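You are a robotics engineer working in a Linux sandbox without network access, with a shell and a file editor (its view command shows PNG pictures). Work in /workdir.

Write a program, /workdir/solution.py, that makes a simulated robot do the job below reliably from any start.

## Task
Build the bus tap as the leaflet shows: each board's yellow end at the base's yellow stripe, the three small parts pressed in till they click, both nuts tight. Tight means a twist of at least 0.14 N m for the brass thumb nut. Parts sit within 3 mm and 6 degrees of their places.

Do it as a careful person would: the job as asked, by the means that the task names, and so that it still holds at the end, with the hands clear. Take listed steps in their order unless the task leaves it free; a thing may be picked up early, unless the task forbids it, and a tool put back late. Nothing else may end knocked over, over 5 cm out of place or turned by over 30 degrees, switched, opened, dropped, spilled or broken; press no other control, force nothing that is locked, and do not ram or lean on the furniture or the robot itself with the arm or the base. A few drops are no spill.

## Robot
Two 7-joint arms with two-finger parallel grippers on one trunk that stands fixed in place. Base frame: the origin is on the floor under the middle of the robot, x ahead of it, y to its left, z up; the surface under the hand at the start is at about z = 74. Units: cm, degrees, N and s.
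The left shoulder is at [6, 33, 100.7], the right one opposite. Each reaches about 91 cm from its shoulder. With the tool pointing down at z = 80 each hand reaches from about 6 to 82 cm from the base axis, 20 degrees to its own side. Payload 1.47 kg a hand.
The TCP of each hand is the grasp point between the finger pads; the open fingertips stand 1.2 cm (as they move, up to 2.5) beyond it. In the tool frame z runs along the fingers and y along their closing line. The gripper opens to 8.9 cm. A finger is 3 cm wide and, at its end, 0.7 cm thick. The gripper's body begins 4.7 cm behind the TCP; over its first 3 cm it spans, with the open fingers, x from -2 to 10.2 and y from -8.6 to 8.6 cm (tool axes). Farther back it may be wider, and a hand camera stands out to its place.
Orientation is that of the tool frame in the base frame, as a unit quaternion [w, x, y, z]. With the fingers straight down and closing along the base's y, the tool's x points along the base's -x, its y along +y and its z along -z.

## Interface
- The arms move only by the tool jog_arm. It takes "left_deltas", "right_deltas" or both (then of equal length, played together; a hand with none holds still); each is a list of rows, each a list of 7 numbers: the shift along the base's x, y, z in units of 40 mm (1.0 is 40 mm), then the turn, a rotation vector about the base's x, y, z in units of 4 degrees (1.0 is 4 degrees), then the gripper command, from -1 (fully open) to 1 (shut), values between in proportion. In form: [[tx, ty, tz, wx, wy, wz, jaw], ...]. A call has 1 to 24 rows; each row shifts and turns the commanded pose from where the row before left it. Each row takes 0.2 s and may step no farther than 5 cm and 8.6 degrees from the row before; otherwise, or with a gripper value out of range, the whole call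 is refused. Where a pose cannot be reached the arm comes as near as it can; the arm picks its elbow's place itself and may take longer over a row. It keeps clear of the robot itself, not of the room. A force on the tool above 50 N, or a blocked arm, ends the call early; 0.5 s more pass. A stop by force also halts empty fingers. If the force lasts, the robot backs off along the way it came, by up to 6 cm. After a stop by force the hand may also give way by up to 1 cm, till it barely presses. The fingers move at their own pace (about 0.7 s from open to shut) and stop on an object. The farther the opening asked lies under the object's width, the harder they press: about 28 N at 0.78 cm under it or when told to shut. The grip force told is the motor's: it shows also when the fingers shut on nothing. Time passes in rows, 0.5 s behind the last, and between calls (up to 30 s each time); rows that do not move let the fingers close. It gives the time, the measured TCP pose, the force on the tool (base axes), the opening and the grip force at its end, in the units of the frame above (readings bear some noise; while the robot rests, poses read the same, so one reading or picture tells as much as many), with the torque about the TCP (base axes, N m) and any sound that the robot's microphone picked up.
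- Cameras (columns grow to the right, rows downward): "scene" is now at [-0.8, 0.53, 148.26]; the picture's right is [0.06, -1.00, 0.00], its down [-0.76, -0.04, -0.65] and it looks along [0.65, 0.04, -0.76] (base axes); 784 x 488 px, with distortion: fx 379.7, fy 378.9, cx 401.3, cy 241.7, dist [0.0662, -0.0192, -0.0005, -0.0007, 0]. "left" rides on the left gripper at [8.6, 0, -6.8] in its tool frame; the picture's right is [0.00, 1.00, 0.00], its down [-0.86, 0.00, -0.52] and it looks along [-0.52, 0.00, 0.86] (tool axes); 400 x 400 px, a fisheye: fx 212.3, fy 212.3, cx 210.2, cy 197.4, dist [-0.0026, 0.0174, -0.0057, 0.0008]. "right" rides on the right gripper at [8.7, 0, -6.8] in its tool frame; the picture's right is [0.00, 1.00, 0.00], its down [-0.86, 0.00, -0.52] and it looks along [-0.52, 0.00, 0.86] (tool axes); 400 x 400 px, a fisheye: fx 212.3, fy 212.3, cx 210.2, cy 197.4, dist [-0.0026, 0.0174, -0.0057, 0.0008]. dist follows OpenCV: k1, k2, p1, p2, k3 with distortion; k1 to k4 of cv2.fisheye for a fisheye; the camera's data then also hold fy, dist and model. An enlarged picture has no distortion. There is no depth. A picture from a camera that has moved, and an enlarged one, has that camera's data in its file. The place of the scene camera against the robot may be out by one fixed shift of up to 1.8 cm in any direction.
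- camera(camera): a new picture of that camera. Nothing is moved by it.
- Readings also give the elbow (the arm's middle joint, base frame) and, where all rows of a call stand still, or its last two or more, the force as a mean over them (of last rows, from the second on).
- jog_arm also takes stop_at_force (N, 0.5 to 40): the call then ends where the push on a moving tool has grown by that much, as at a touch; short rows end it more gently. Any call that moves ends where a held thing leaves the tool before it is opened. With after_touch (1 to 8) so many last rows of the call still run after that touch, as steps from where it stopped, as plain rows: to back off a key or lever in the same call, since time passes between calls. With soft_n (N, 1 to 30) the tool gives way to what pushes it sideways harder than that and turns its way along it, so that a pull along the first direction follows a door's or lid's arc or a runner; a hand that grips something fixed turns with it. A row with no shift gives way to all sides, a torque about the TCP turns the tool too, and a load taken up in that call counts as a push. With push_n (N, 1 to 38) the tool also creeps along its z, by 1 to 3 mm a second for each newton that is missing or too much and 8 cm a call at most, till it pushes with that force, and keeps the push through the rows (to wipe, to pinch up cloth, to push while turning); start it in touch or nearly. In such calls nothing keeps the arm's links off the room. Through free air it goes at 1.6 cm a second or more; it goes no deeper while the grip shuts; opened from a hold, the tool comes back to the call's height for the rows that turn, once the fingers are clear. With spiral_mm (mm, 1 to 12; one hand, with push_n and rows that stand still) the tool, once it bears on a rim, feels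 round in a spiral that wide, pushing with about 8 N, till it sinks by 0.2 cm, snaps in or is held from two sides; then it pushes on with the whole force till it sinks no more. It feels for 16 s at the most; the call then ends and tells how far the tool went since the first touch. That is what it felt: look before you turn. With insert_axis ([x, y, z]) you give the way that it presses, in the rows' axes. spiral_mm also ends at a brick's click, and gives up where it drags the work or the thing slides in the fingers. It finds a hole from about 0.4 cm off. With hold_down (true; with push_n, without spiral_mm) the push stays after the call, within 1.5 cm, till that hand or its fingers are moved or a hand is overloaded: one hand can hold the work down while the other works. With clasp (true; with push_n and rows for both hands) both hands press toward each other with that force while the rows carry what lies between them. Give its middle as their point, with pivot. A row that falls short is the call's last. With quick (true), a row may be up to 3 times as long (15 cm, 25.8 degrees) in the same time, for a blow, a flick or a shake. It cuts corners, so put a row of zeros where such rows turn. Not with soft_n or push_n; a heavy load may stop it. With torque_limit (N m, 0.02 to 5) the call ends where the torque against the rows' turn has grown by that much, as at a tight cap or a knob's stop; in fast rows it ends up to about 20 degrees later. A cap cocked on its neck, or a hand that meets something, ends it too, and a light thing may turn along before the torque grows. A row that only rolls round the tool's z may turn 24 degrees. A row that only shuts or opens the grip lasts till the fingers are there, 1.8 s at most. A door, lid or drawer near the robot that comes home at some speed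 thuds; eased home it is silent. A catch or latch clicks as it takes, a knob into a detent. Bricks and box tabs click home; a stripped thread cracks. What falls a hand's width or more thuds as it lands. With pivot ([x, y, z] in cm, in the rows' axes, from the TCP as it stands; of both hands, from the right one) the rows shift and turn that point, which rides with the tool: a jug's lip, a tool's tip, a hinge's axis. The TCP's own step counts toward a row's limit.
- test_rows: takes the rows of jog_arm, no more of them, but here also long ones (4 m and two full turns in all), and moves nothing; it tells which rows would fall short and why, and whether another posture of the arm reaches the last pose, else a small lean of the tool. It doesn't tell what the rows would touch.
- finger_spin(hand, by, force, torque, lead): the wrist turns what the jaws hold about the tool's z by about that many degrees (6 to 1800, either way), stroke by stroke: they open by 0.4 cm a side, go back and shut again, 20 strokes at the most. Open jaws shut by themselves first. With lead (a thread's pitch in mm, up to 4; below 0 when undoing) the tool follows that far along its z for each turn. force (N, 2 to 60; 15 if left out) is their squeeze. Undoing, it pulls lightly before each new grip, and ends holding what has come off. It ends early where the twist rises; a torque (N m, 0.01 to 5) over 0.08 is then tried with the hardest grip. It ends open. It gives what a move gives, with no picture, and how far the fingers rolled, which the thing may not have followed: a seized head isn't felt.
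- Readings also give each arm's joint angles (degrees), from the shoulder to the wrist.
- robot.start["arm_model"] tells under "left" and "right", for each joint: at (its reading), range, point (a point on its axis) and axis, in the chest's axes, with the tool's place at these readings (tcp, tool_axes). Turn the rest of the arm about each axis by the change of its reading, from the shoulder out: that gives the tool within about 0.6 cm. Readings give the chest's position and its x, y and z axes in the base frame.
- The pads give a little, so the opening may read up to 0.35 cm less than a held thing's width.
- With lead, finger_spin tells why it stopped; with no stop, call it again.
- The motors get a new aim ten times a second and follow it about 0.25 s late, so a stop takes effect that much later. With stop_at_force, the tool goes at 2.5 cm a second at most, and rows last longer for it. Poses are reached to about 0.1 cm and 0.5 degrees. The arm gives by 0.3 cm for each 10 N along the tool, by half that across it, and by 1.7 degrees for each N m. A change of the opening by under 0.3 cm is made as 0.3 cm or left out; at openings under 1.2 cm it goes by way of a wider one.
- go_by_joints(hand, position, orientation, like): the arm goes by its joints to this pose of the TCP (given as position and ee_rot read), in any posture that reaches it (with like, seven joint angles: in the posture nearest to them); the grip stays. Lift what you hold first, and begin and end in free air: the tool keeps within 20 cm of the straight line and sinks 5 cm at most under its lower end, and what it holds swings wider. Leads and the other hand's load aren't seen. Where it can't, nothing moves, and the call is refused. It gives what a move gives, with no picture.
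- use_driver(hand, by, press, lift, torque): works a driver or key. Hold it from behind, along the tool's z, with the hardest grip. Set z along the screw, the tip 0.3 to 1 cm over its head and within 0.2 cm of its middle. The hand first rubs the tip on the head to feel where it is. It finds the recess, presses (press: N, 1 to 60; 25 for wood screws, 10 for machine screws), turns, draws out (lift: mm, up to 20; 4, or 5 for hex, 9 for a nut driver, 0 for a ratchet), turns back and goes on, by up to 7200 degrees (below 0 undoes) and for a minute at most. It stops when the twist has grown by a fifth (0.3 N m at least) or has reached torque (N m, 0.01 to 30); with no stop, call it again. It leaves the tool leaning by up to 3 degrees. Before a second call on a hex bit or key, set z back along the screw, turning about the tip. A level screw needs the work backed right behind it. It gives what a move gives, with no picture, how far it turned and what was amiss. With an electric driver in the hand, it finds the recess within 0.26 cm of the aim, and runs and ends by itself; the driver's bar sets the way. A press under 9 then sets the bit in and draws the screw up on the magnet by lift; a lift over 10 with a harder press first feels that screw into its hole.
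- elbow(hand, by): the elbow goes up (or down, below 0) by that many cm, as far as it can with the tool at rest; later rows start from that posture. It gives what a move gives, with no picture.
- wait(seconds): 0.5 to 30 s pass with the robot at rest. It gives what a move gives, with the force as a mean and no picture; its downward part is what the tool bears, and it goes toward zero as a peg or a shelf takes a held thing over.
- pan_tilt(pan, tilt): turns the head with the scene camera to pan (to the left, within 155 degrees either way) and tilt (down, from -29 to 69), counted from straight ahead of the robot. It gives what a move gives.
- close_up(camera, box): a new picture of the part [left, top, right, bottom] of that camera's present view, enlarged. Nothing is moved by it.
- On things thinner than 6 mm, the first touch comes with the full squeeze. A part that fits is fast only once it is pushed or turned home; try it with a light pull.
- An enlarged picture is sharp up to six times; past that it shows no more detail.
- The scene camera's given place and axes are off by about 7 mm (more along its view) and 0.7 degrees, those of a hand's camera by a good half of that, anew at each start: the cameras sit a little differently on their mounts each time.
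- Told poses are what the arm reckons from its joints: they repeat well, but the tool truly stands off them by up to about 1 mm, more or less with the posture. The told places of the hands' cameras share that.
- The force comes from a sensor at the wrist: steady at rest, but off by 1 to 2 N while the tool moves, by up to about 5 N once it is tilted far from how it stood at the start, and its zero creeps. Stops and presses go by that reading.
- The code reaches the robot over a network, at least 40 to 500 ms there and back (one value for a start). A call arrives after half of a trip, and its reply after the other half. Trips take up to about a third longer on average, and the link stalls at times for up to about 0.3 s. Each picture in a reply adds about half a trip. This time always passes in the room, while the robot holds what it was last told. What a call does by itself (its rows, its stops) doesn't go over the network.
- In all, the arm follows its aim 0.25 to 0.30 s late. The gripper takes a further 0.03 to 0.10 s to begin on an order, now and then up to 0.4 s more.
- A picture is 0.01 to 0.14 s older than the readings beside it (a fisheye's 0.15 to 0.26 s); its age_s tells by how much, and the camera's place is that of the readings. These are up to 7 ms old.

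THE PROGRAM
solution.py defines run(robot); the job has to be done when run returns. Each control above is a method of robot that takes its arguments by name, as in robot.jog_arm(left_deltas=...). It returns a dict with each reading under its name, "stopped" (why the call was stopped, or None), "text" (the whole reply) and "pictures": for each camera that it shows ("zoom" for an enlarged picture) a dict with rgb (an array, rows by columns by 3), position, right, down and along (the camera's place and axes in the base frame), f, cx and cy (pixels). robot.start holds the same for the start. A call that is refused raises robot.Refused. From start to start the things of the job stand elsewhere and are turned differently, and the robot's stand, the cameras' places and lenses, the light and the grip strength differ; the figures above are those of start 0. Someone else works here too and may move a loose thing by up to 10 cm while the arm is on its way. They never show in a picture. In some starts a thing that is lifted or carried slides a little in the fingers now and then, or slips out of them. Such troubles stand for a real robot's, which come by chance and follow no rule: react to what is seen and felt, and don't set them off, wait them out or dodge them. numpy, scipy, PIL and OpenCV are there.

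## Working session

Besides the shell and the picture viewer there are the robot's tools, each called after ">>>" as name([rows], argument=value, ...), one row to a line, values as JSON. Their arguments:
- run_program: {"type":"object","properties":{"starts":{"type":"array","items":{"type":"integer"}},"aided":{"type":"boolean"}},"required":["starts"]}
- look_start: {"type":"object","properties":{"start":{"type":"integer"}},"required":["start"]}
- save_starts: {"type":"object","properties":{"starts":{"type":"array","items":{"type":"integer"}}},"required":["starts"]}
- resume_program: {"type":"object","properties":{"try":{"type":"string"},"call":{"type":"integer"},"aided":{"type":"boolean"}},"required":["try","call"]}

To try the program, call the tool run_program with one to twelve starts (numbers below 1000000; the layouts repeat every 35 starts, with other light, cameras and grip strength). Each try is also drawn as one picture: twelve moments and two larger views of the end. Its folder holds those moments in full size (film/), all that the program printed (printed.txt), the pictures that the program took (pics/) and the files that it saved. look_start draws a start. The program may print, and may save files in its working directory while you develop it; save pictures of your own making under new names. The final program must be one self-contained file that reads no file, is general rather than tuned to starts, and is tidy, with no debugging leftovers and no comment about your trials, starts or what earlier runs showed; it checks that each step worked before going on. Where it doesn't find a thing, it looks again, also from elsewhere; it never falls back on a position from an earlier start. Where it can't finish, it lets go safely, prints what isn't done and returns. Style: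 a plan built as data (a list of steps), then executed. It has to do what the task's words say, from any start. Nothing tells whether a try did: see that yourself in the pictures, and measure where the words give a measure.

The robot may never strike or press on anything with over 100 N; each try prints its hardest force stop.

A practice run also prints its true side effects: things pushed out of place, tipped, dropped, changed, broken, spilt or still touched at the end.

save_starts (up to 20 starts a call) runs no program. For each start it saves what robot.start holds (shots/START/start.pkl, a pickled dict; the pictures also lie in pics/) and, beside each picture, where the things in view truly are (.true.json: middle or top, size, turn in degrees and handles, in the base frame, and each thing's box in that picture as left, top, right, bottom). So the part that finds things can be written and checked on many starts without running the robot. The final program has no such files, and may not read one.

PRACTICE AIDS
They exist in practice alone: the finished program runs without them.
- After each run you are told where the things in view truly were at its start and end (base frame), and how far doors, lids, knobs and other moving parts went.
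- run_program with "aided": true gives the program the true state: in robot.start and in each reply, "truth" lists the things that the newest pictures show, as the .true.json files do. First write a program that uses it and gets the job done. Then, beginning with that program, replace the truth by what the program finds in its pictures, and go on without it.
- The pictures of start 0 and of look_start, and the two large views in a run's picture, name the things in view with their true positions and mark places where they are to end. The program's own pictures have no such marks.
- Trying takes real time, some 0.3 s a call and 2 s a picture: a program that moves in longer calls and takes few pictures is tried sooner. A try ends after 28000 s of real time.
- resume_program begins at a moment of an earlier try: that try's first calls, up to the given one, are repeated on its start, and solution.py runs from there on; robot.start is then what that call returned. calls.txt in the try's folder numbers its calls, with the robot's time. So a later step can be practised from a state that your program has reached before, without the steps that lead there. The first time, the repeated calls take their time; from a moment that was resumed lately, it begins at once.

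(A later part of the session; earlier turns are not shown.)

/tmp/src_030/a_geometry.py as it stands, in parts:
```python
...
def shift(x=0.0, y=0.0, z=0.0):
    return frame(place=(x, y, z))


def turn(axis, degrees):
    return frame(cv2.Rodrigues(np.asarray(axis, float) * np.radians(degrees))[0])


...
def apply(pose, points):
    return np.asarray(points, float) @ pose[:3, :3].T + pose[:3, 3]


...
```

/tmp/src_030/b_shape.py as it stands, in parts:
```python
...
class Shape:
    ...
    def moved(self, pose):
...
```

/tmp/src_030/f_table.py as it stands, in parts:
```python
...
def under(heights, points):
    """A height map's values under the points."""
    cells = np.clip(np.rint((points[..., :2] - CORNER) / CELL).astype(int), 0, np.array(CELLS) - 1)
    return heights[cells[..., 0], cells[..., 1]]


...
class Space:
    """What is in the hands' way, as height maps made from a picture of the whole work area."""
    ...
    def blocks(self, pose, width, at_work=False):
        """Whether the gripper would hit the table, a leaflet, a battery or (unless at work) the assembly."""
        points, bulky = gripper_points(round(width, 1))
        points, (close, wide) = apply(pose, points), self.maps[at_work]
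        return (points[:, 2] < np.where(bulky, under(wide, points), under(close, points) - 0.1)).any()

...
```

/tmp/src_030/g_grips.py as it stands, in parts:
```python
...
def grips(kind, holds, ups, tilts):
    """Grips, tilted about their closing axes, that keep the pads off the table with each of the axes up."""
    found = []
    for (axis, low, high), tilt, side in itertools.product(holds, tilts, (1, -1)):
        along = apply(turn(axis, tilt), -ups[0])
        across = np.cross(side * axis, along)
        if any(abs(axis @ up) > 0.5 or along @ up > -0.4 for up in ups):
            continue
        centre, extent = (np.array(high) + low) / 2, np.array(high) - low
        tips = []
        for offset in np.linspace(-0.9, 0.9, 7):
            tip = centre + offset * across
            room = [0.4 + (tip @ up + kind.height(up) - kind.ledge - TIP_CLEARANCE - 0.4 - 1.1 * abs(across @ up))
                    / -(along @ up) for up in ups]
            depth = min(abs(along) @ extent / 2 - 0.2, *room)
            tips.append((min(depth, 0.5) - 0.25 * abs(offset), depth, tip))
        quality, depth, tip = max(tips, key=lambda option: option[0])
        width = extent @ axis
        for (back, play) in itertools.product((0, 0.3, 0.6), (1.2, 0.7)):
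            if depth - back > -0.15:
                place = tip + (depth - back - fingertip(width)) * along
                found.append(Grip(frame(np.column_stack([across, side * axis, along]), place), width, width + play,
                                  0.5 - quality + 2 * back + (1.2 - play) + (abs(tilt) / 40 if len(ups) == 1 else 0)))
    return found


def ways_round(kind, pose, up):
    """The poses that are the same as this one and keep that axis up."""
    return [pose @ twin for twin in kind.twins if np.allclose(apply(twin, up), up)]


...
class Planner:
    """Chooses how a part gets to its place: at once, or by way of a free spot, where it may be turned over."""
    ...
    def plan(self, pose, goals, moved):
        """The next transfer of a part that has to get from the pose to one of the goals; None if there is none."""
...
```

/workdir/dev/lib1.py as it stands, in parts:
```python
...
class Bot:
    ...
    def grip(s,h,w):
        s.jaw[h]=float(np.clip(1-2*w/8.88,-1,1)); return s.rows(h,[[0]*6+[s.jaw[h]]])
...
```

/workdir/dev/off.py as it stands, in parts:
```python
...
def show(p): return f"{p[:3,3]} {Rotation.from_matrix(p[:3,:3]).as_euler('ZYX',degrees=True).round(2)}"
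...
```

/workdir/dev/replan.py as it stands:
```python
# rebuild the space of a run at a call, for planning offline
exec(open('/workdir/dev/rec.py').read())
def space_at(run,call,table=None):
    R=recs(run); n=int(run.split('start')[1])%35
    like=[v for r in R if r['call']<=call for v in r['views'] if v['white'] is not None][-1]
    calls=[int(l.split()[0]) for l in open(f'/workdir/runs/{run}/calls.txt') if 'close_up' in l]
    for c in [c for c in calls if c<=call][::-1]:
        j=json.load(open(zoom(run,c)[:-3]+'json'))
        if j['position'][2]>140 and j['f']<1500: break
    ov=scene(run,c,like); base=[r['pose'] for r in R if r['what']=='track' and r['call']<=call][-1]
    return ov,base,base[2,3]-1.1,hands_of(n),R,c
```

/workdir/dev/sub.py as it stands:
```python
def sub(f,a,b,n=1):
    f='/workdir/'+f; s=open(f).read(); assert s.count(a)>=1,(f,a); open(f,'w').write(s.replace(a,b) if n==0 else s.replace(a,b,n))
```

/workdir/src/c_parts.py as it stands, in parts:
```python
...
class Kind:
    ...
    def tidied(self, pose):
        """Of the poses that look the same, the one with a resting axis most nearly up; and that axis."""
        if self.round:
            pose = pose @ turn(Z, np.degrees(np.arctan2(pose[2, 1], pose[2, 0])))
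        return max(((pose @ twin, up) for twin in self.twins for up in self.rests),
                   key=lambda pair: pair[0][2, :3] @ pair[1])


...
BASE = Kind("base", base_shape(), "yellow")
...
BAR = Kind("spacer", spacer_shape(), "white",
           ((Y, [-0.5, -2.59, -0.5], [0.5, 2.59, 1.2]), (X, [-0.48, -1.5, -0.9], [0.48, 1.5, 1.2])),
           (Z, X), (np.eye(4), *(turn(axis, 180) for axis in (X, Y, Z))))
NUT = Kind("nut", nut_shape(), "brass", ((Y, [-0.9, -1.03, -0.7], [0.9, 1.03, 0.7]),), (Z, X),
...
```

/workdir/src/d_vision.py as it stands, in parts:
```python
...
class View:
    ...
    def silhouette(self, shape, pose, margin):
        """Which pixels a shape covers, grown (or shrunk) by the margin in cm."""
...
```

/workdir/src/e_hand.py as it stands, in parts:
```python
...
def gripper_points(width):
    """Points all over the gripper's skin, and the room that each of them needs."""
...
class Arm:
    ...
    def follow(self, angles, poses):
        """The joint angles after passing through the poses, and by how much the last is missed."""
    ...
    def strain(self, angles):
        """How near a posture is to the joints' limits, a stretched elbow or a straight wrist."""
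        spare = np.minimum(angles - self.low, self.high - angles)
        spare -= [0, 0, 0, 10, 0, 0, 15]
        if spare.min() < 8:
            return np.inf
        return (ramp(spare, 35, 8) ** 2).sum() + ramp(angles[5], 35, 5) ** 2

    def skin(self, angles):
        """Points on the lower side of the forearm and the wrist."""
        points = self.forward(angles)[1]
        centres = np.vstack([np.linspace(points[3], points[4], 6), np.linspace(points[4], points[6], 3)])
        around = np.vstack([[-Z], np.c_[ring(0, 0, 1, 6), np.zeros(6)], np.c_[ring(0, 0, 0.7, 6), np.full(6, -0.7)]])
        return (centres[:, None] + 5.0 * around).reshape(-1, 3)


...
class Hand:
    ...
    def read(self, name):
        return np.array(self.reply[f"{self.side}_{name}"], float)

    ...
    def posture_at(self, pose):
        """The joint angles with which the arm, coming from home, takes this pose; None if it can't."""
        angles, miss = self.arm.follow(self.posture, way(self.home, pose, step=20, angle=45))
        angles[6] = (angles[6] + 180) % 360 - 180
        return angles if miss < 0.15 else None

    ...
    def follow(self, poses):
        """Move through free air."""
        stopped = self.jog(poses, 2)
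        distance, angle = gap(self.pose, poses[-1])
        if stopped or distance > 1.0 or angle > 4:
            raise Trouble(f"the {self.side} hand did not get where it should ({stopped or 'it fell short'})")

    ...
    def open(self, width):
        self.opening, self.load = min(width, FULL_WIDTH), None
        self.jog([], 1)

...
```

View /tmp/g.png

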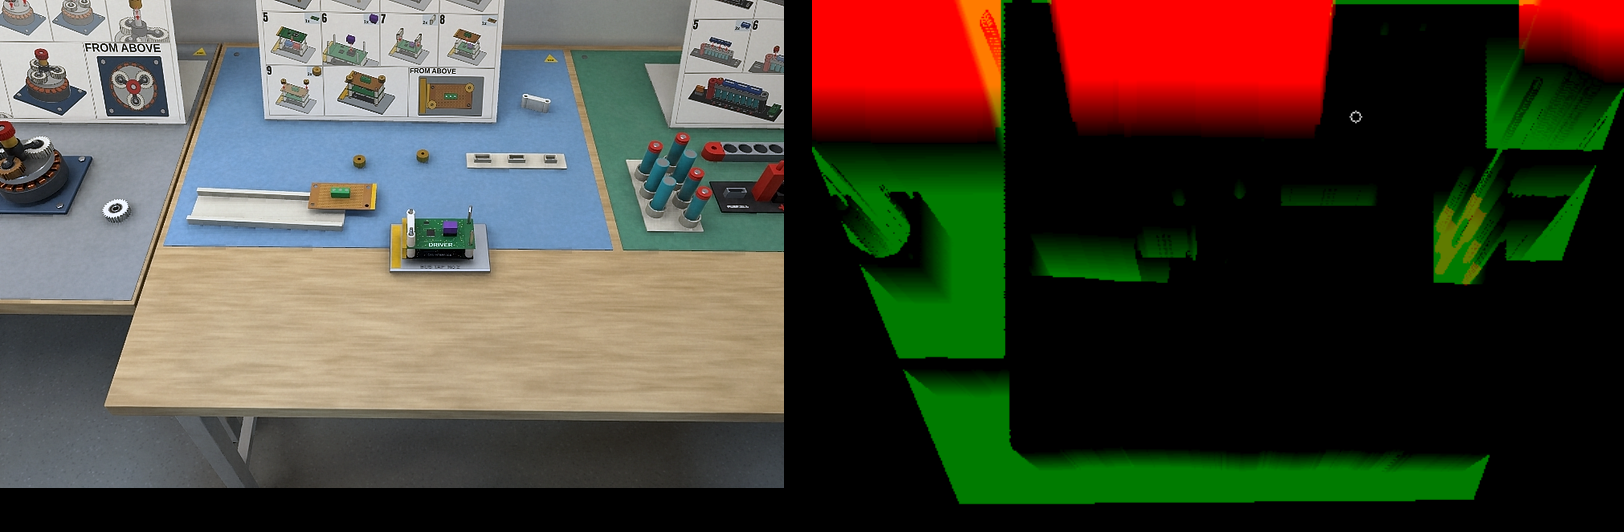

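```bash
cd /workdir; cat > /tmp/e.py <<'E'
exec(open('/workdir/dev/sub.py').read())
sub('src/c_parts.py', '''           ((Y, [-0.5, -2.59, -0.5], [0.5, 2.59, 1.2]), (X, [-0.48, -1.5, -0.9], [0.48, 1.5, 1.2])),
''', '''           ((Y, [-0.5, -2.59, -0.5], [0.5, 2.59, 1.2]), (X, [-0.48, -1.5, -0.9], [0.48, 1.5, 1.2]),
            *((apply(turn(Z, skew), Y), [-0.1, -2.59, -0.5], [0.1, 2.59, 1.2]) for skew in (-20, 20))),
''')
sub('src/g_grips.py', 'abs(axis @ up) > 0.5 or', 'abs(axis @ up) > 0.1 or')
sub('src/g_grips.py', '''        width = extent @ axis
''', '''        width = extent @ abs(axis)
        cost = 0.5 - quality + 25 * (1 - abs(axis).max()) + (abs(tilt) / 40 if len(ups) == 1 else 0)
''')
sub('src/g_grips.py', '''                                  0.5 - quality + 2 * back + (1.2 - play) + (abs(tilt) / 40 if len(ups) == 1 else 0)))''', '''                                  cost + 2 * back + (1.2 - play)))''')
E
python3 /tmp/e.py; cat > /tmp/v.py <<'E'
exec(open('/workdir/dev/replan.py').read())
ov,base,table,hs,R,c=space_at('031_start56',482)
pose0=[r['pose'] for r in R if r['call']==482][0]; k=BAR
for dy in (0,.5,1,1.5,2):
  pose=shift(y=dy)@pose0
  sp=Space(ov,table,[],BASE.shape.moved(base),ov.silhouette(k.shape,pose,.6)); t0=time.time()
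  t=Planner(sp,hs,k).plan(pose,ways_round(k,base@shift(4.3,0,4.52),Z),False)
  print(dy,t and (t.cost,t.grip.width,t.grip.cost,show(t.start@t.grip.pose),show(t.end@t.grip.pose)),time.time()-t0)
E
python3 /tmp/v.py; grep -h "=====\| load " runs/03[01]_*/log.txt | awk '/=====/{k=$6; next} {sub(/.*moved/,""); print k, $0}' | grep "green\|black\|brown" | cut -c1-120 | sort
```

```text
0 (np.float64(5.324685717976222), np.float64(4.936011804336139), np.float64(4.332684480352289), '[ 87.45  -22.33   77.295] [ -0.44 -44.96 179.95]', '[ 44.477 -22.562  77.045] [-70. -45. 180.]') 0.7344403266906738
0.5 None 0.6101272106170654
1 None 0.5138587951660156
1.5 None 0.47740674018859863
2 None 0.46348071098327637
black  [ 0.   -0.07  0.01] [-0.1 -0.7  0.4] [0.66 0.66]   TRUE d[-0.08 -0.02 -0.08] yaw-89.0 tilt2
black  [ 0.   -0.12  0.  ] [-0.1 -0.3 -0.2] [0.73 0.67]   TRUE d[-0.08  0.04 -0.06] yaw-94.0 tilt0
black  [ 0.01 -0.04  0.01] [ 0.  -0.3 -0.3] [0.81 0.78]   TRUE d[ 0.1  -0.02  0.1 ] yaw170.0 tilt1
black  [ 0.05 -0.02  0.04] [-0.2 -0.4  0.3] [0.79 0.75]   TRUE d[-0.01 -0.01  0.07] yaw92.0 tilt1
black  [ 0.05 -0.08  0.05] [-0.3 -0.1  0.4] [0.69 0.65]   TRUE d[-0.09  0.04 -0.04] yaw-101.0 tilt1
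black  [0.02 0.04 0.02] [-0.1 -0.4  0.2] [0.62 0.78]   TRUE d[-0.03 -0.    0.03] yaw165.0 tilt1
black  [0.03 0.06 0.17] [ 0.  -1.   0.3] [0.75 0.77]   TRUE d[ 0.03 -0.04  0.24] yaw3.0 tilt1
black  [0.03 0.09 0.21] [-0.1 -0.5  0.4] [0.84 0.64]   TRUE d[ 0.06 -0.08  0.13] yaw-91.0 tilt1
brown  [ 0.02 -0.06  0.01] [-0.3  0.4  0.3] [0.58 0.91]   TRUE d[-0.04  0.04 -0.11] yaw-94.0 tilt3
brown  [ 0.02 -0.09  0.02] [0.1 0.  0.2] [0.82 0.9 ]   TRUE d[-0.11 -0.11  0.05] yaw-102.0 tilt1
brown  [ 0.04 -0.03  0.04] [-0.  -0.1  0.3] [0.86 0.77]   TRUE d[-0.12  0.03  0.04] yaw2.0 tilt1
brown  [ 0.06 -0.02  0.12] [-0.1 -0.5 -0.2] [0.7  0.83]   TRUE d[-0.04  0.09  0.02] yaw168.0 tilt0
brown  [ 0.08 -0.03  0.07] [-0.  0.  0.] [0.89 0.96]   TRUE d[0.01 0.01 0.12] yaw92.0 tilt0
brown  [0.03 0.05 0.03] [ 0.2 -0.4  0.3] [0.79 0.84]   TRUE d[ 0.03 -0.02  0.  ] yaw-91.0 tilt2
brown  [0.05 0.07 0.13] [-0.1 -0.   0.1] [0.9  0.82]   TRUE d[0.01 0.02 0.14] yaw164.0 tilt1
green  [ 0.02 -0.01  0.01] [-0.   0.2  0. ] [0.76 0.91]   TRUE d[ 0.02 -0.07 -0.  ] yaw92.0 tilt0
green  [ 0.03 -0.07  0.02] [-0.1 -0.6  0.4] [0.69 0.91]   TRUE d[-0.03 -0.05 -0.02] yaw-102.0 tilt1
green  [ 0.07 -0.03  0.12] [ 0.   0.1 -0.2] [0.8  0.99]   TRUE d[0.   0.03 0.25] yaw169.0 tilt1
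green  [-0.02 -0.07 -0.03] [-0.1 -0.5 -0. ] [0.52 0.67]   TRUE d[-0.06  0.01 -0.2 ] yaw-90.0 tilt2
green  [-0.02 -0.08 -0.03] [-0.1 -0.6 -0.2] [0.64 0.88]   TRUE d[-0.06  0.04 -0.09] yaw-94.0 tilt1
green  [0.03 0.07 0.19] [-0.1  0.   0.3] [0.67 0.94]   TRUE d[ 0.07 -0.11  0.11] yaw-91.0 tilt0
green  [0.06 0.02 0.06] [ 0.  -0.4  0.4] [0.67 0.99]   TRUE d[-0.01  0.07  0.09] yaw2.0 tilt1
green  [0.07 0.04 0.11] [-0.  -0.7  0.1] [0.4  0.93]   TRUE d[-0.08 -0.01  0.  ] yaw164.0 tilt4
```

```bash
cd /workdir; cat > /tmp/v.py <<'E'
exec(open('/workdir/dev/replan.py').read())
ov,base,table,hs,R,c=space_at('031_start56',482)
pose0=[r['pose'] for r in R if r['call']==482][0]; k=BAR
sp=Space(ov,table,[],BASE.shape.moved(base),ov.silhouette(k.shape,pose0,.6))
for x in (84,85,86,87,88,90,92): print(x,[int(under(sp.maps[False][1],np.array([x,y,0.]))-table) for y in np.arange(-19,-12,.5)])
pose,up=k.tidied(shift(y=.5)@pose0)
holds=[(apply(turn(Z, s), Y), [-0.1, -2.59, -0.5], [0.1, 2.59, 1.2]) for s in (20,30,40)]
for hi,hold in enumerate(holds):
 for g in grips(k,[hold],[up],(-30,30,-37,37,-45,45,-55,55))[1::6]:
    tool=pose@g.pose; h=hs[1]; a=h.posture_at(tool)
    if tool[0,2]<0.1: continue
    pts,b=gripper_points(round(g.opening,1)); w=apply(tool,pts); bad=w[:,2]<np.where(b,under(sp.maps[False][1],w),under(sp.maps[False][0],w)-.1)
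    s=f"{hi} w{g.width:.1f} c{g.cost:.2f} dir{tool[:3,2].round(2)} x{tool[:3,0].round(1)} blk{pts[bad][:1].round(1)}{w[bad][:1].round(1)},{sp.blocks(tool@shift(z=-5),g.opening)} "
    if a is not None:
        l,m=h.arm.follow(a,[shift(z=np.clip(sp.cruise+4-tool[2,3],0,9))@tool]); sk=h.arm.skin(a)
        s+=f"{a.round()} {h.arm.strain(a):.1f} {m:.2f} skin{(sk[:,2]<under(sp.maps[False][1],sk)).any()}"
    print(s)
E
python3 /tmp/v.py
```

```text
84 [0, 0, 0, 0, 0, 0, 0, 0, 0, 0, 0, 0, 0, 0]
85 [0, 0, 0, 0, 0, 0, 0, 2, 2, 3, 3, 3, 3, 3]
86 [0, 0, 0, 0, 0, 0, 0, 4, 4, 5, 5, 5, 5, 5]
87 [0, 0, 0, 0, 0, 0, 2, 7, 7, 7, 7, 7, 7, 7]
88 [0, 0, 0, 0, 0, 8, 8, 9, 9, 9, 9, 9, 9, 9]
90 [0, 0, 0, 0, 8, 12, 12, 13, 13, 13, 13, 13, 13, 13]
92 [0, 0, 0, 0, 12, 16, 16, 17, 17, 17, 17, 17, 17, 17]
0 w4.9 c2.76 dir[ 0.5  -0.   -0.87] x[ 0.9 -0.   0.5] blk[[ 0.  -5.7 -2.2]][[ 87.2 -16.1  78.9]],False [ 23.  88. -57.  31.  62.  46.  -4.] 0.2 0.03 skinFalse
0 w4.9 c2.76 dir[ 0.5  -0.   -0.87] x[-0.9  0.  -0.5] blk[[-1.1  5.7 -3. ]][[ 87.8 -16.1  80.1]],False [  18.   82.  -32.   33.   33.   40. -179.] inf 0.03 skinFalse
0 w4.9 c2.93 dir[ 0.6  -0.01 -0.8 ] x[ 0.8 -0.   0.6] blk[[ 0.  -5.7 -1.4]][[ 87.3 -16.1  78.1]],False [ 31.  83. -54.  48.  68.  32. -14.] 0.0 0.00 skinFalse
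0 w4.9 c2.93 dir[ 0.6  -0.01 -0.8 ] x[-0.8  0.  -0.6] blk[[-1.1  5.7 -3. ]][[ 87.2 -16.1  80. ]],False [ 23.  75. -28.  51.  34.  23. 176.] inf 0.00 skinFalse
0 w4.9 c3.13 dir[ 0.71 -0.01 -0.71] x[ 0.7 -0.   0.7] blk[[ 1.1 -5.7 -2.2]][[ 87.1 -16.1  79.2]],False [ 35.  82. -50.  55.  77.  20. -25.] 0.3 0.00 skinFalse
0 w4.9 c3.13 dir[ 0.71 -0.01 -0.71] x[-0.7  0.  -0.7] blk[[-1.1  5.7 -2.2]][[ 87.1 -16.1  79.2]],False [ 22.  72. -20.  61.  30.   6. 175.] inf 0.00 skinFalse
0 w4.9 c3.38 dir[ 0.82 -0.01 -0.57] x[ 0.6 -0.   0.8] blk[][],False [ 31.  80. -34.  54.  91.   1. -50.] 1.0 0.02 skinFalse
0 w4.9 c3.38 dir[ 0.82 -0.01 -0.57] x[-0.6  0.  -0.8] blk[[ 7.2 -2.3 -5.7]][[ 78.7 -24.1  74.1]],True [  20.   73.  -16.   67.   15.  -12. -174.] inf 0.00 skinFalse
1 w4.6 c4.60 dir[ 0.49  0.08 -0.87] x[0.9 0.1 0.5] blk[[ 1.1 -5.6 -1.4]][[ 87.6 -16.4  78.7]],False [ 22.  86. -54.  32.  66.  46. -19.] 0.1 0.03 skinFalse
1 w4.6 c4.60 dir[ 0.49  0.08 -0.87] x[-0.9 -0.1 -0.5] blk[[-1.1  5.6 -1.4]][[ 87.6 -16.4  78.7]],False [ 16.  80. -27.  35.  37.  39. 166.] inf 0.02 skinFalse
1 w4.6 c4.77 dir[ 0.59  0.1  -0.8 ] x[0.8 0.1 0.6] blk[][],False [ 29.  82. -50.  49.  75.  34. -32.] 0.0 0.00 skinFalse
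1 w4.6 c4.77 dir[ 0.59  0.1  -0.8 ] x[-0.8 -0.1 -0.6] blk[][],False [ 19.  73. -21.  52.  40.  23. 157.] inf 0.00 skinFalse
1 w4.6 c4.97 dir[ 0.7   0.12 -0.71] x[0.7 0.1 0.7] blk[][],False [ 32.  80. -45.  55.  88.  23. -48.] 0.2 0.00 skinFalse
1 w4.6 c4.97 dir[ 0.7   0.12 -0.71] x[-0.7 -0.1 -0.7] blk[[ 9.4 -2.3 -5.7]][[ 77.7 -26.1  74.3]],False [ 14.  70.  -7.  61.  36.   5. 151.] 1.9 0.00 skinFalse
1 w4.6 c5.22 dir[ 0.81  0.14 -0.57] x[0.6 0.1 0.8] blk[][],False [ 31.  78. -37.  56. 114.  13. -79.] 0.6 0.01 skinFalse
1 w4.6 c5.22 dir[ 0.81  0.14 -0.57] x[-0.6 -0.1 -0.8] blk[[ 7.2 -2.3 -5.7]][[ 79.2 -25.8  74.1]],True [  4.  71.   8.  68.   8. -14. 165.] inf 0.04 skinFalse
2 w4.1 c7.10 dir[ 0.47  0.17 -0.87] x[0.8 0.3 0.5] blk[][],False [ 18.  87. -51.  29.  69.  49. -32.] 0.3 0.03 skinFalse
2 w4.1 c7.10 dir[ 0.47  0.17 -0.87] x[-0.8 -0.3 -0.5] blk[][],False [ 13.  82. -24.  31.  40.  42. 152.] inf 0.03 skinFalse
2 w4.1 c7.27 dir[ 0.57  0.2  -0.8 ] x[0.8 0.3 0.6] blk[][],False [ 26.  81. -48.  47.  80.  38. -47.] 0.0 0.00 skinFalse
2 w4.1 c7.27 dir[ 0.57  0.2  -0.8 ] x[-0.8 -0.3 -0.6] blk[][],False [ 15.  73. -17.  50.  45.  26. 140.] 0.4 0.00 skinFalse
2 w4.1 c7.47 dir[ 0.67  0.24 -0.71] x[0.7 0.2 0.7] blk[][],False [ 28.  78. -43.  55.  94.  30. -64.] 0.0 0.00 skinFalse
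2 w4.1 c7.47 dir[ 0.67  0.24 -0.71] x[-0.7 -0.2 -0.7] blk[[ 9.4 -2.3 -5.7]][[ 78.6 -28.   74.4]],False [  9.  69.   1.  59.  44.  10. 128.] 0.7 0.00 skinFalse
2 w4.1 c7.72 dir[ 0.77  0.27 -0.57] x[0.5 0.2 0.8] blk[][],False [ 28.  75. -37.  59. 117.  24. -90.] 0.1 0.00 skinFalse
2 w4.1 c7.72 dir[ 0.77  0.27 -0.57] x[-0.5 -0.2 -0.8] blk[[ 7.2 -2.3 -5.7]][[ 80.  -27.5  74.1]],True [ -9.  73.  29.  68.   6. -10. 141.] 1.3 0.04 skinFalse
```

```bash
cd /workdir; cat > /tmp/e.py <<'E'
exec(open('/workdir/dev/sub.py').read())
sub('src/c_parts.py', 'for skew in (-20, 20))', 'for skew in (-30, -18, 18, 30))')
sub('src/g_grips.py', '25 * (1 - abs(axis).max())', '15 * (1 - abs(axis).max())')
E
python3 /tmp/e.py; cat > /tmp/v.py <<'E'
exec(open('/workdir/dev/replan.py').read())
ov,base,table,hs,R,c=space_at('031_start56',482)
pose0=[r['pose'] for r in R if r['call']==482][0]; k=BAR
for dy in (-.5,0,.5,1,1.5,2):
  pose=shift(y=dy)@pose0
  sp=Space(ov,table,[],BASE.shape.moved(base),ov.silhouette(k.shape,pose,.6)); t0=time.time()
  t=Planner(sp,hs,k).plan(pose,ways_round(k,base@shift(4.3,0,4.52),Z),False)
  print(dy,t and (t.cost,t.grip.width,t.grip.cost,show(t.start@t.grip.pose),show(t.end@t.grip.pose)),time.time()-t0)
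E
python3 /tmp/v.py | sed 's/np.float64//g'; for s in 53 57 60; do echo "#### $s"; grep "===== tighten\|finger_spin\|!! carry\|seating\|track" runs/031_start$s/log.txt | awk '/===== tighten/{on=1} on' | sed "s/'force'/f/; s/'torque'/t/; s/F \[.*w 3.1.//; s/the twist at the wrist rose to the torque asked for/TWIST/" | cut -c1-150 | grep -v "   seating"; done;  for s in 53 56 57 60; do grep "=====\|lined up\|off seek\|off press\|push_n\|!! carry\|track.*far" runs/031_start$s/log.txt | sed 's/^\[[^]]*\]//' | awk -v d=$s '/=====/{on=($2 ~ /plug/); if(on) printf "\n%s %s |", d, $3; next} !on{next} /lined up/{sub(/.*off /,""); sub(/\] .*/,"]"); printf " L%s", $0; next} /off seek/{sub(/.*seek /,""); sub(/\] .*/,"]"); printf "%s", $0; next} /off press/{sub(/.*press /,""); sub(/\] .*/,"]"); printf "%s", $0; next} /push_n/{match($0,/push_n.: [0-9]+/); f=substr($0,RSTART+9,RLENGTH-9); printf " %s%s%s", ($0 ~ /spiral/ ? "SEEK":"P"), f, ($0 ~ /snap|click/ ? "*":""); next} /track/{sub(/.*far /,""); sub(/\] .*/,"]"); printf " T%s",$0}' | tr -s ' ' | cut -c1-260 | grep "L\["; done
```

```text
-0.5 ((3.569562655842587), (4.586011591603392), (2.7596189432334195), '[ 88.285 -22.959  76.984] [  9.54 -29.95 179.97]', '[ 45.182 -23.32   76.734] [-105.  -30.  180.]') 1.4189057350158691
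0 ((3.5982630322804168), (4.586011591603392), (2.7596189432334195), '[ 88.285 -22.459  76.984] [  9.54 -29.95 179.97]', '[ 45.182 -23.32   76.734] [-105.  -30.  180.]') 1.1529154777526855
0.5 ((4.080657376239838), (4.586011591603392), (3.1346189432334195), '[ 87.855 -22.031  76.905] [  9.55 -44.95 179.97]', '[ 45.295 -22.898  76.655] [-105.  -45.  180.]') 1.0680594444274902
1 ((4.162996701399555), (4.586011591603392), (3.1346189432334195), '[ 87.855 -21.531  76.905] [  9.55 -44.95 179.97]', '[ 45.295 -22.898  76.655] [-105.  -45.  180.]') 0.9469265937805176
1.5 ((6.445423629995247), (4.586011591603392), (4.334618943233419), '[ 87.437 -21.101  77.33 ] [  9.55 -44.95 179.97]', '[ 45.405 -22.489  77.08 ] [-105.  -45.  180.]') 0.8082706928253174
2 ((6.967787566444049), (4.586011591603392), (4.334618943233419), '[ 87.437 -20.601  77.33 ] [  9.55 -44.95 179.97]', '[ 45.405 -22.489  77.08 ] [-105.  -45.  180.]') 0.7711794376373291
#### 53
[622 t1074 r2428] ===== tighten nut [4.3  2.   6.58] False
[631 t1087 r2449]   track 631 far [ 0.05 -0.03] -0.11 [0.99 0.9 ]   TRUE d[0.02 0.03 0.07] yaw91.0 tilt0
[634 t1151 r2749]      finger_spin left {'by': 1080, f: 15, t: 0.07} [50.85, 0.96, 83.96]    ['fingers rolled: 1010.0']
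[635 t1192 r2942]      finger_spin left {'by': 1080, f: 15, t: 0.07} [50.72, 0.98, 83.92]  TWIST  ['fingers rolled: 394.0']
[637 t1208 r2997]      finger_spin left {'by': 45, f: 60, t: 0.2} [50.73, 1.0, 83.74]  TWIST  ['fingers rolled: 24.0']
[638 t1220 r3043]      finger_spin left {'by': 45, f: 60, t: 0.2} [50.7, 1.04, 83.75]  TWIST  ['fingers rolled: 1.0']
[642 t1224 r3051]   track 642 far [0.12 0.31] -0.14 [0.95 1.  ]   TRUE d[0.13 0.01 0.07] yaw91.0 tilt0
[643 t1224 r3053]    merit seating 643 0.75 [0.75 0.76] [4.26 1.97 6.67]/[-0.2 -0.3  0. ]   TRUE d[ 0.06 -0.02 -0.04] yaw69.0 tilt0
[643 t1224 r3053] ===== tighten nut [-4.3  -2.    6.58] False
[653 t1241 r3078]   track 653 far [-0.07  0.04] 0.34 [0.94 1.  ]   TRUE d[0.17 0.08 0.07] yaw91.0 tilt0
[656 t1312 r3278]      finger_spin right {'by': 1080, f: 15, t: 0.07} [54.78, -7.63, 83.94]    ['fingers rolled: 1080.0']
[657 t1345 r3372]      finger_spin right {'by': 1080, f: 15, t: 0.07} [54.81, -7.63, 84.01]  TWIST  ['fingers rolled: 304.0']
[659 t1362 r3425]      finger_spin right {'by': 45, f: 60, t: 0.2} [54.78, -7.64, 83.75]  TWIST  ['fingers rolled: 33.0']
[660 t1374 r3463]      finger_spin right {'by': 45, f: 60, t: 0.2} [54.86, -7.66, 83.76]  TWIST  ['fingers rolled: 1.0']
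[664 t1378 r3469]   track 664 far [-0.07 -0.07] -0.43 [0.97 1.  ]   TRUE d[0.09 0.05 0.07] yaw90.0 tilt0
[665 t1378 r3470]    merit seating 665 0.68 [0.71 0.62] [-4.33 -1.99  6.65]/[-0.  -1.5  0.6]   TRUE d[ 0.05  0.05 -0.03] yaw80.0 tilt0
#### 57
[630 t1077 r2509] ===== tighten nut [4.3  2.   6.58] False
[641 t1098 r2537]   track 641 far [0.04 0.1 ] -0.02 [0.99 0.99]   TRUE d[-0.01  0.06  0.13] yaw2.0 tilt1
[644 t1170 r2897]      finger_spin right {'by': 1080, f: 15, t: 0.07} [54.84, -1.53, 83.83]    ['fingers rolled: 1080.0']
[645 t1204 r3069]      finger_spin right {'by': 1080, f: 15, t: 0.07} [54.84, -1.6, 83.72]  TWIST  ['fingers rolled: 317.0']
[647 t1219 r3119]      finger_spin right {'by': 45, f: 60, t: 0.2} [54.85, -1.57, 83.71]  TWIST  ['fingers rolled: 24.0']
[648 t1232 r3158]      finger_spin right {'by': 45, f: 60, t: 0.2} [54.82, -1.53, 83.71]  TWIST  ['fingers rolled: 1.0']
[652 t1236 r3166]   track 652 far [0.03 0.24] -1.07 [0.97 0.93]   TRUE d[-0.04  0.12  0.13] yaw1.0 tilt1
[653 t1236 r3167]    merit seating 653 0.75 [0.79 0.64] [4.3  1.99 6.64]/[-0.1  0.4  1.1]   TRUE d[-0.05  0.07 -0.02] yaw163.0 tilt1
[653 t1236 r3167] ===== tighten nut [-4.3  -2.    6.58] False
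[663 t1255 r3192]   track 663 far [-0.02 -0.08] -0.03 [0.96 1.  ]   TRUE d[-0.01  0.2   0.13] yaw1.0 tilt1
[666 t1328 r3390]      finger_spin right {'by': 1080, f: 15, t: 0.07} [46.33, -5.93, 83.6]    ['fingers rolled: 1080.0']
[667 t1362 r3497]      finger_spin right {'by': 1080, f: 15, t: 0.07} [46.45, -6.06, 83.53]  TWIST  ['fingers rolled: 313.0']
[669 t1378 r3550]      finger_spin right {'by': 45, f: 60, t: 0.2} [46.44, -6.06, 83.54]  TWIST  ['fingers rolled: 33.0']
[670 t1390 r3596]      finger_spin right {'by': 45, f: 60, t: 0.2} [46.46, -6.07, 83.54]  TWIST  ['fingers rolled: 1.0']
[674 t1394 r3604]   track 674 far [-0.11 -0.18] -0.13 [0.98 1.  ]   TRUE d[-0.01  0.18  0.13] yaw1.0 tilt1
[675 t1394 r3606]    merit seating 675 0.74 [0.75 0.72] [-4.28 -1.97  6.59]/[-0.   0.9  0.7]   TRUE d[0.01 0.09 0.05] yaw160.0 tilt1
#### 60
[611 t1170 r2385] ===== tighten nut [4.3  2.   6.58] False
[621 t1188 r2411]   track 621 far [0.08 0.16] -0.12 [0.98 0.91]   TRUE d[-0.    0.07  0.07] yaw-91.0 tilt0
[624 t1253 r2745]      finger_spin left {'by': 1080, f: 15, t: 0.07} [56.45, 5.43, 83.9]    ['fingers rolled: 1080.0']
[625 t1289 r2916]      finger_spin left {'by': 1080, f: 15, t: 0.07} [56.42, 5.29, 83.83]  TWIST  ['fingers rolled: 369.0']
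[627 t1304 r2970]      finger_spin left {'by': 45, f: 60, t: 0.2} [56.43, 5.27, 83.74]  TWIST  ['fingers rolled: 24.0']
[628 t1317 r3015]      finger_spin left {'by': 45, f: 60, t: 0.2} [56.44, 5.24, 83.74]  TWIST  ['fingers rolled: 1.0']
[632 t1321 r3024]   track 632 far [ 0.11 -0.06] -1.6 [0.95 0.87]   TRUE d[ 0.16 -0.02  0.07] yaw-93.0 tilt0
[633 t1321 r3027]    merit seating 633 0.65 [0.68 0.57] [4.3  2.02 6.74]/[-0.2  0.5 -0.9]   TRUE d[ 0.11  0.01 -0.11] yaw-129.0 tilt0
[633 t1321 r3027] ===== tighten nut [-4.3  -2.    6.58] False
[643 t1341 r3054]   track 643 far [-0.02  0.02] 0.01 [0.94 0.69]   TRUE d[ 0.13 -0.04  0.07] yaw-93.0 tilt0
[646 t1406 r3237]      finger_spin left {'by': 1080, f: 15, t: 0.07} [52.81, 14.17, 83.82]    ['fingers rolled: 1080.0']
[647 t1439 r3327]      finger_spin left {'by': 1080, f: 15, t: 0.07} [52.71, 14.23, 83.8]  TWIST  ['fingers rolled: 333.0']
[649 t1455 r3375]      finger_spin left {'by': 45, f: 60, t: 0.2} [52.73, 14.24, 83.8]  TWIST  ['fingers rolled: 15.0']
[650 t1468 r3410]      finger_spin left {'by': 45, f: 60, t: 0.2} [52.73, 14.17, 83.8]  TWIST  ['fingers rolled: 1.0']
[654 t1472 r3417]   track 654 far [-0.11 -0.25] 0.34 [0.98 1.  ]   TRUE d[ 0.18 -0.07  0.07] yaw-93.0 tilt0
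[655 t1472 r3419]    merit seating 655 0.75 [0.82 0.6 ] [-4.28 -1.96  6.59]/[-0.3  0.9 -0.2]   TRUE d[ 0.09 -0.04  0.02] yaw-131.0 tilt0
53 blue | T[-0.1 0.04] L[-0.04 -0. -0.04] P9[0.06 0.02 0.5 ] P24*[-0.02 -0.03 -0.08] P2[-0.13 0.15 -0.06] T[0.01 0.05]
53 red | T[-0.04 -0.04] L[ 0.01 -0.02 0. ] P9[-0.02 -0.06 0.38] P24*[-0.01 -0.03 -0.2 ] P2[-0.05 0.14 -0.16] T[0.01 0.1 ]
53 purple | T[-0. 0.05] L[-0.05 -0.02 0.01] P9[ 0.02 -0.07 0.43] P24*[-0.11 -0.06 -0.2 ] P2[-0.26 0.13 -0.16] T[0.03 0.06]
56 blue | T[-0.08 -0.04] L[-0.06 0.02 -0.02] P9[-0.07 0.02 0.57] P24*[ 0. 0.06 -0.01] P2[ 0.05 -0.12 -0. ] T[ 0.02 -0.09]
56 red | T[0.04 0.1 ] L[ 0. -0.02 0.02] P9[0.09 0.01 0.58] P24*[ 0.01 -0.02 -0.06] P2[-0.07 -0.17 -0.04] T[ 0.01 -0.17]
56 purple | T[-0.01 -0.08] L[-0. -0.04 0.03] P9[-0.08 0.07 0.43] P24*[-0.08 0.09 -0.04] P2[ 0.03 -0.12 -0. ] T[ 0.01 -0.06]
57 blue | T[-0.05 -0.01] L[-0.04 0.03 0.03] P9[0.08 0.01 0.57] P24*[ 0.14 -0.02 -0.01] P2[-0.1 0.14 0.03] T[-0.11 0.09]
57 red | T[ 0.15 -0.06] L[-0.02 -0.04 0.04] P9[-0.03 -0.02 0.58] P24*[-0.1 -0.01 0.01] P2[-0.28 -0.21 0.02] T[-0.04 -0.13]
57 purple | T[ 0.13 -0.06] L[0.03 0.04 0.04] P9[0.13 0.02 0.52] P24*[0.12 0.01 0.03] P2[-0.04 -0.02 0.06] T[-0.05 -0.06]
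60 blue | T[-0.03 0.14] L[0.01 0. 0.03] P9[-0.09 0.05 0.36] P24*[-0.14 0.06 -0.21] P2[-0.06 -0.05 -0.19] T[ 0.08 -0. ]
60 red | T[-0.03 -0. ] L[-0.05 0.05 0.03] P9[-0.15 0.1 0.56] P24*[-0.07 0.06 0.01] P2[ 0.06 -0.16 0.02] T[ 0.05 -0.08]
60 purple | T[0.01 0.16] L[-0.04 -0.04 -0. ] P9[-0.14 -0. 0.46] P24*[-0.12 -0. -0.11] P2[-0.04 -0.19 -0.09] T[ 0.02 -0. ]
```

```bash
cd /workdir; cat src/a_geometry.py src/b_shape.py; dev/make.sh 12 5
```

```text
"""Builds the bus tap: three boards, three plugs, four spacers and two nuts on a base.

Things are found by colour in the head camera and then measured by fitting their
edges in enlarged hand-camera pictures.  Lengths are in cm and angles in degrees;
a pose is a 4 x 4 matrix in the robot's base frame.
"""
import copy
import functools
import itertools
from dataclasses import dataclass

import cv2
import numpy as np
from scipy import ndimage, optimize
from scipy.spatial.transform import Rotation

X, Y, Z = np.eye(3)


class Trouble(Exception):
    """A step did not work out."""


# ---------------------------------------------------------------- poses

def frame(rotation=None, place=(0, 0, 0)):
    pose = np.eye(4)
    if rotation is not None:
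        pose[:3, :3] = rotation
    pose[:3, 3] = place
    return pose


def shift(x=0.0, y=0.0, z=0.0):
    return frame(place=(x, y, z))


def turn(axis, degrees):
    return frame(cv2.Rodrigues(np.asarray(axis, float) * np.radians(degrees))[0])


def inverse(pose):
    return frame(pose[:3, :3].T, -pose[:3, :3].T @ pose[:3, 3])


def apply(pose, points):
    return np.asarray(points, float) @ pose[:3, :3].T + pose[:3, 3]


def nudge(step):
    """The pose of a small rotation vector (radians) and a shift."""
    return frame(cv2.Rodrigues(np.array(step[:3], float))[0], step[3:])


def as_step(pose):
    return np.r_[Rotation.from_matrix(pose[:3, :3]).as_rotvec(), pose[:3, 3]]


def gap(a, b):
    """The distance and the angle between two poses."""
    step = as_step(inverse(a) @ b)
    return np.linalg.norm(step[3:]), np.degrees(np.linalg.norm(step[:3]))


def unit(vectors):
    vectors = np.asarray(vectors, float)
    return vectors / (np.linalg.norm(vectors, axis=-1, keepdims=True) + 1e-12)


def swing(a, b):
    """The smallest turn that takes direction a to direction b."""
    a, b = unit(a), unit(b)
    axis = np.cross(a, b)
    if np.linalg.norm(axis) < 1e-6:
        axis = np.cross(a, Y if abs(a[0]) > 0.9 else X)
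    return turn(unit(axis), angle_between(a, b))


def angle_between(a, b):
    return np.degrees(np.arccos(np.clip(unit(a) @ unit(b), -1, 1)))


def turned_in_place(rotation, pose, centre=None):
    """The pose turned about a point (its own origin by default), in base axes."""
    centre = pose[:3, 3] if centre is None else centre
    return shift(*centre) @ rotation @ shift(*-centre) @ pose


# ---------------------------------------------------------------- shapes

def oblong(x0, x1, y0, y1):
    return np.array([[x0, y0], [x1, y0], [x1, y1], [x0, y1]], float)


def ring(x, y, radius, sides=24, start=0.0):
    angles = np.radians(start) + np.arange(sides) * 2 * np.pi / sides
    return np.column_stack([x + radius * np.cos(angles), y + radius * np.sin(angles)])


class Shape:
    """A rigid thing: convex solids, sample points on its edges, and coloured spots."""

    PLANES = 10

    def __init__(self, step=0.2):
        self.step = step
        self.edges = np.zeros((0, 14))     # point, tangent, two face normals, rounding, smooth
        self.planes = np.zeros((0, self.PLANES, 4))
        self.corners = np.zeros((0, 3))
        self.spots = np.zeros((0, 6))      # point, normal
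        self.colours = np.zeros(0, "U8")

    def edge(self, a, b, one, two, rounding=0.0, smooth=False):
        a, b = np.asarray(a, float), np.asarray(b, float)
        count = max(1, int(np.linalg.norm(b - a) / self.step + 0.37))
        points = a + (np.arange(count)[:, None] + 0.5) / count * (b - a)
        rest = np.tile(np.r_[unit(b - a), one, two, rounding, smooth], (count, 1))
        self.edges = np.vstack([self.edges, np.hstack([points, rest])])

    def mark(self, outline, z, side=1):
        """An outline drawn on a face that looks up (or down, with side -1)."""
        for a, b in zip(outline, np.roll(outline, -1, 0)):
            self.edge([*a, z], [*b, z], side * Z, side * Z)

    def solid(self, outline, z0, z1):
        """A prism that hides what lies behind it."""
        outline = outline[::-(-len(outline) // (self.PLANES - 2))]
        sides = np.roll(outline, -1, 0) - outline
        normals = unit(sides[:, ::-1] * [1, -1])
        planes = np.tile([0, 0, 1, z1], (self.PLANES, 1)).astype(float)
        planes[1] = [0, 0, -1, -z0]
        planes[2:2 + len(outline), :2] = normals
        planes[2:2 + len(outline), 2] = 0
        planes[2:2 + len(outline), 3] = (normals * outline).sum(1)
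        self.planes = np.concatenate([self.planes, planes[None]])
        self.corners = np.vstack([self.corners, [[*p, z] for p in outline for z in (z0, z1)]])

    def prism(self, outline, z0, z1, rounding=0.0, top=True, foot=True):
        """A solid prism with its edges; one of many sides counts as a cylinder."""
        sides = np.roll(outline, -1, 0) - outline
        normals = np.column_stack([unit(sides[:, ::-1] * [1, -1]), np.zeros(len(outline))])
        before = np.roll(normals, 1, 0)
        inward = (normals + before) / (1 + (normals * before).sum(1, keepdims=True))
        core = outline - rounding * inward[:, :2]
        low, high = z0 + rounding, z1 - rounding
        self.solid(outline - 0.4 * rounding * inward[:, :2], z0 + 0.4 * rounding, z1 - 0.4 * rounding)
        for a, b, normal, other in zip(core, np.roll(core, -1, 0), normals, before):
            self.edge([*a, low], [*a, high], normal, other, rounding, len(outline) > 8)
            if top:
                self.edge([*a, high], [*b, high], normal, Z, rounding)
            if foot:
                self.edge([*a, low], [*b, low], normal, -Z, rounding)

    def paint(self, colour, xs, ys, zs, normal):
        """Spots of a colour on a grid, on a face with that normal."""
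        spots = [[*p, *normal] for p in itertools.product(xs, ys, zs)]
        self.spots = np.vstack([self.spots, spots])
        self.colours = np.r_[self.colours, [colour] * len(spots)]

    def paint_box(self, colour, low, high, count=3):
        spans = [np.linspace(a + 0.15, b - 0.15, count) for a, b in zip(low, high)]
        for axis, (side, level) in itertools.product(range(3), ((-1, low), (1, high))):
            grid = [[level[axis]] if k == axis else spans[k] for k in range(3)]
            self.paint(colour, *grid, side * np.eye(3)[axis])

    def moved(self, pose):
        other, rotation = Shape(self.step), frame(pose[:3, :3])
        other.edges = np.hstack([apply(pose, self.edges[:, :3]),
                                 *(apply(rotation, self.edges[:, k:k + 3]) for k in (3, 6, 9)),
                                 self.edges[:, 12:]])
        normals = apply(rotation, self.planes[..., :3])
        other.planes = np.dstack([normals, self.planes[..., 3] + normals @ pose[:3, 3]])
        other.corners = apply(pose, self.corners)
        other.spots = np.hstack([apply(pose, self.spots[:, :3]), apply(rotation, self.spots[:, 3:])])
        other.colours = self.colours
        return other

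    def __add__(self, other):
        both = Shape(self.step)
        for name in ("edges", "planes", "corners", "spots", "colours"):
            setattr(both, name, np.concatenate([getattr(self, name), getattr(other, name)]))
        return both

    def hides(self, points, eye, margin=-0.015):
        """Which points lie behind a solid (grown by the margin), seen from the eye."""
        normals = self.planes[..., :3].reshape(-1, 3).T
        size = (len(points), *self.planes.shape[:2])
        room = self.planes[..., 3] + margin - (points @ normals).reshape(size)
        rate = ((eye - points) @ normals).reshape(size) + 1e-9
        enter = np.where(rate < 0, room / rate, 0).max(2, initial=0)
        leave = np.where(rate > 0, room / rate, 1).min(2, initial=1)
        return (enter < leave).any(1)

    def tops(self, places):
        """How high the solids reach over these (x, y) places."""
        room = self.planes[..., 3] - np.einsum("nk,spk->nsp", places, self.planes[..., :2])
        slope = self.planes[..., 2] + 1e-9
        high = np.where(slope > 0, room / slope, np.inf).min(2)
        low = np.where(slope < 0, room / slope, -np.inf).max(2)
        return np.where(low < high, high, 0).max(1)

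    def outline(self, eye):
        """The edge points that the eye sees, and their tangents."""
        edges = self.edges
        sight = unit(eye - edges[:, :3])
        one, two = (sight * edges[:, 6:9]).sum(1), (sight * edges[:, 9:12]).sum(1)
        rim = (one > 0) != (two > 0)
        shown = rim | ((np.minimum(one, two) > 0.15) & (edges[:, 13] == 0))
        edges, rim, one, two = edges[shown], rim[shown], one[shown], two[shown]
        outward = unit(np.where(rim, abs(two), 1)[:, None] * edges[:, 6:9]
                       + np.where(rim, abs(one), 1)[:, None] * edges[:, 9:12])
        points = edges[:, :3] + edges[:, 12:13] * outward
        seen = ~self.hides(points, eye)
        return points[seen], edges[seen, 3:6]


2008 solution.py
```

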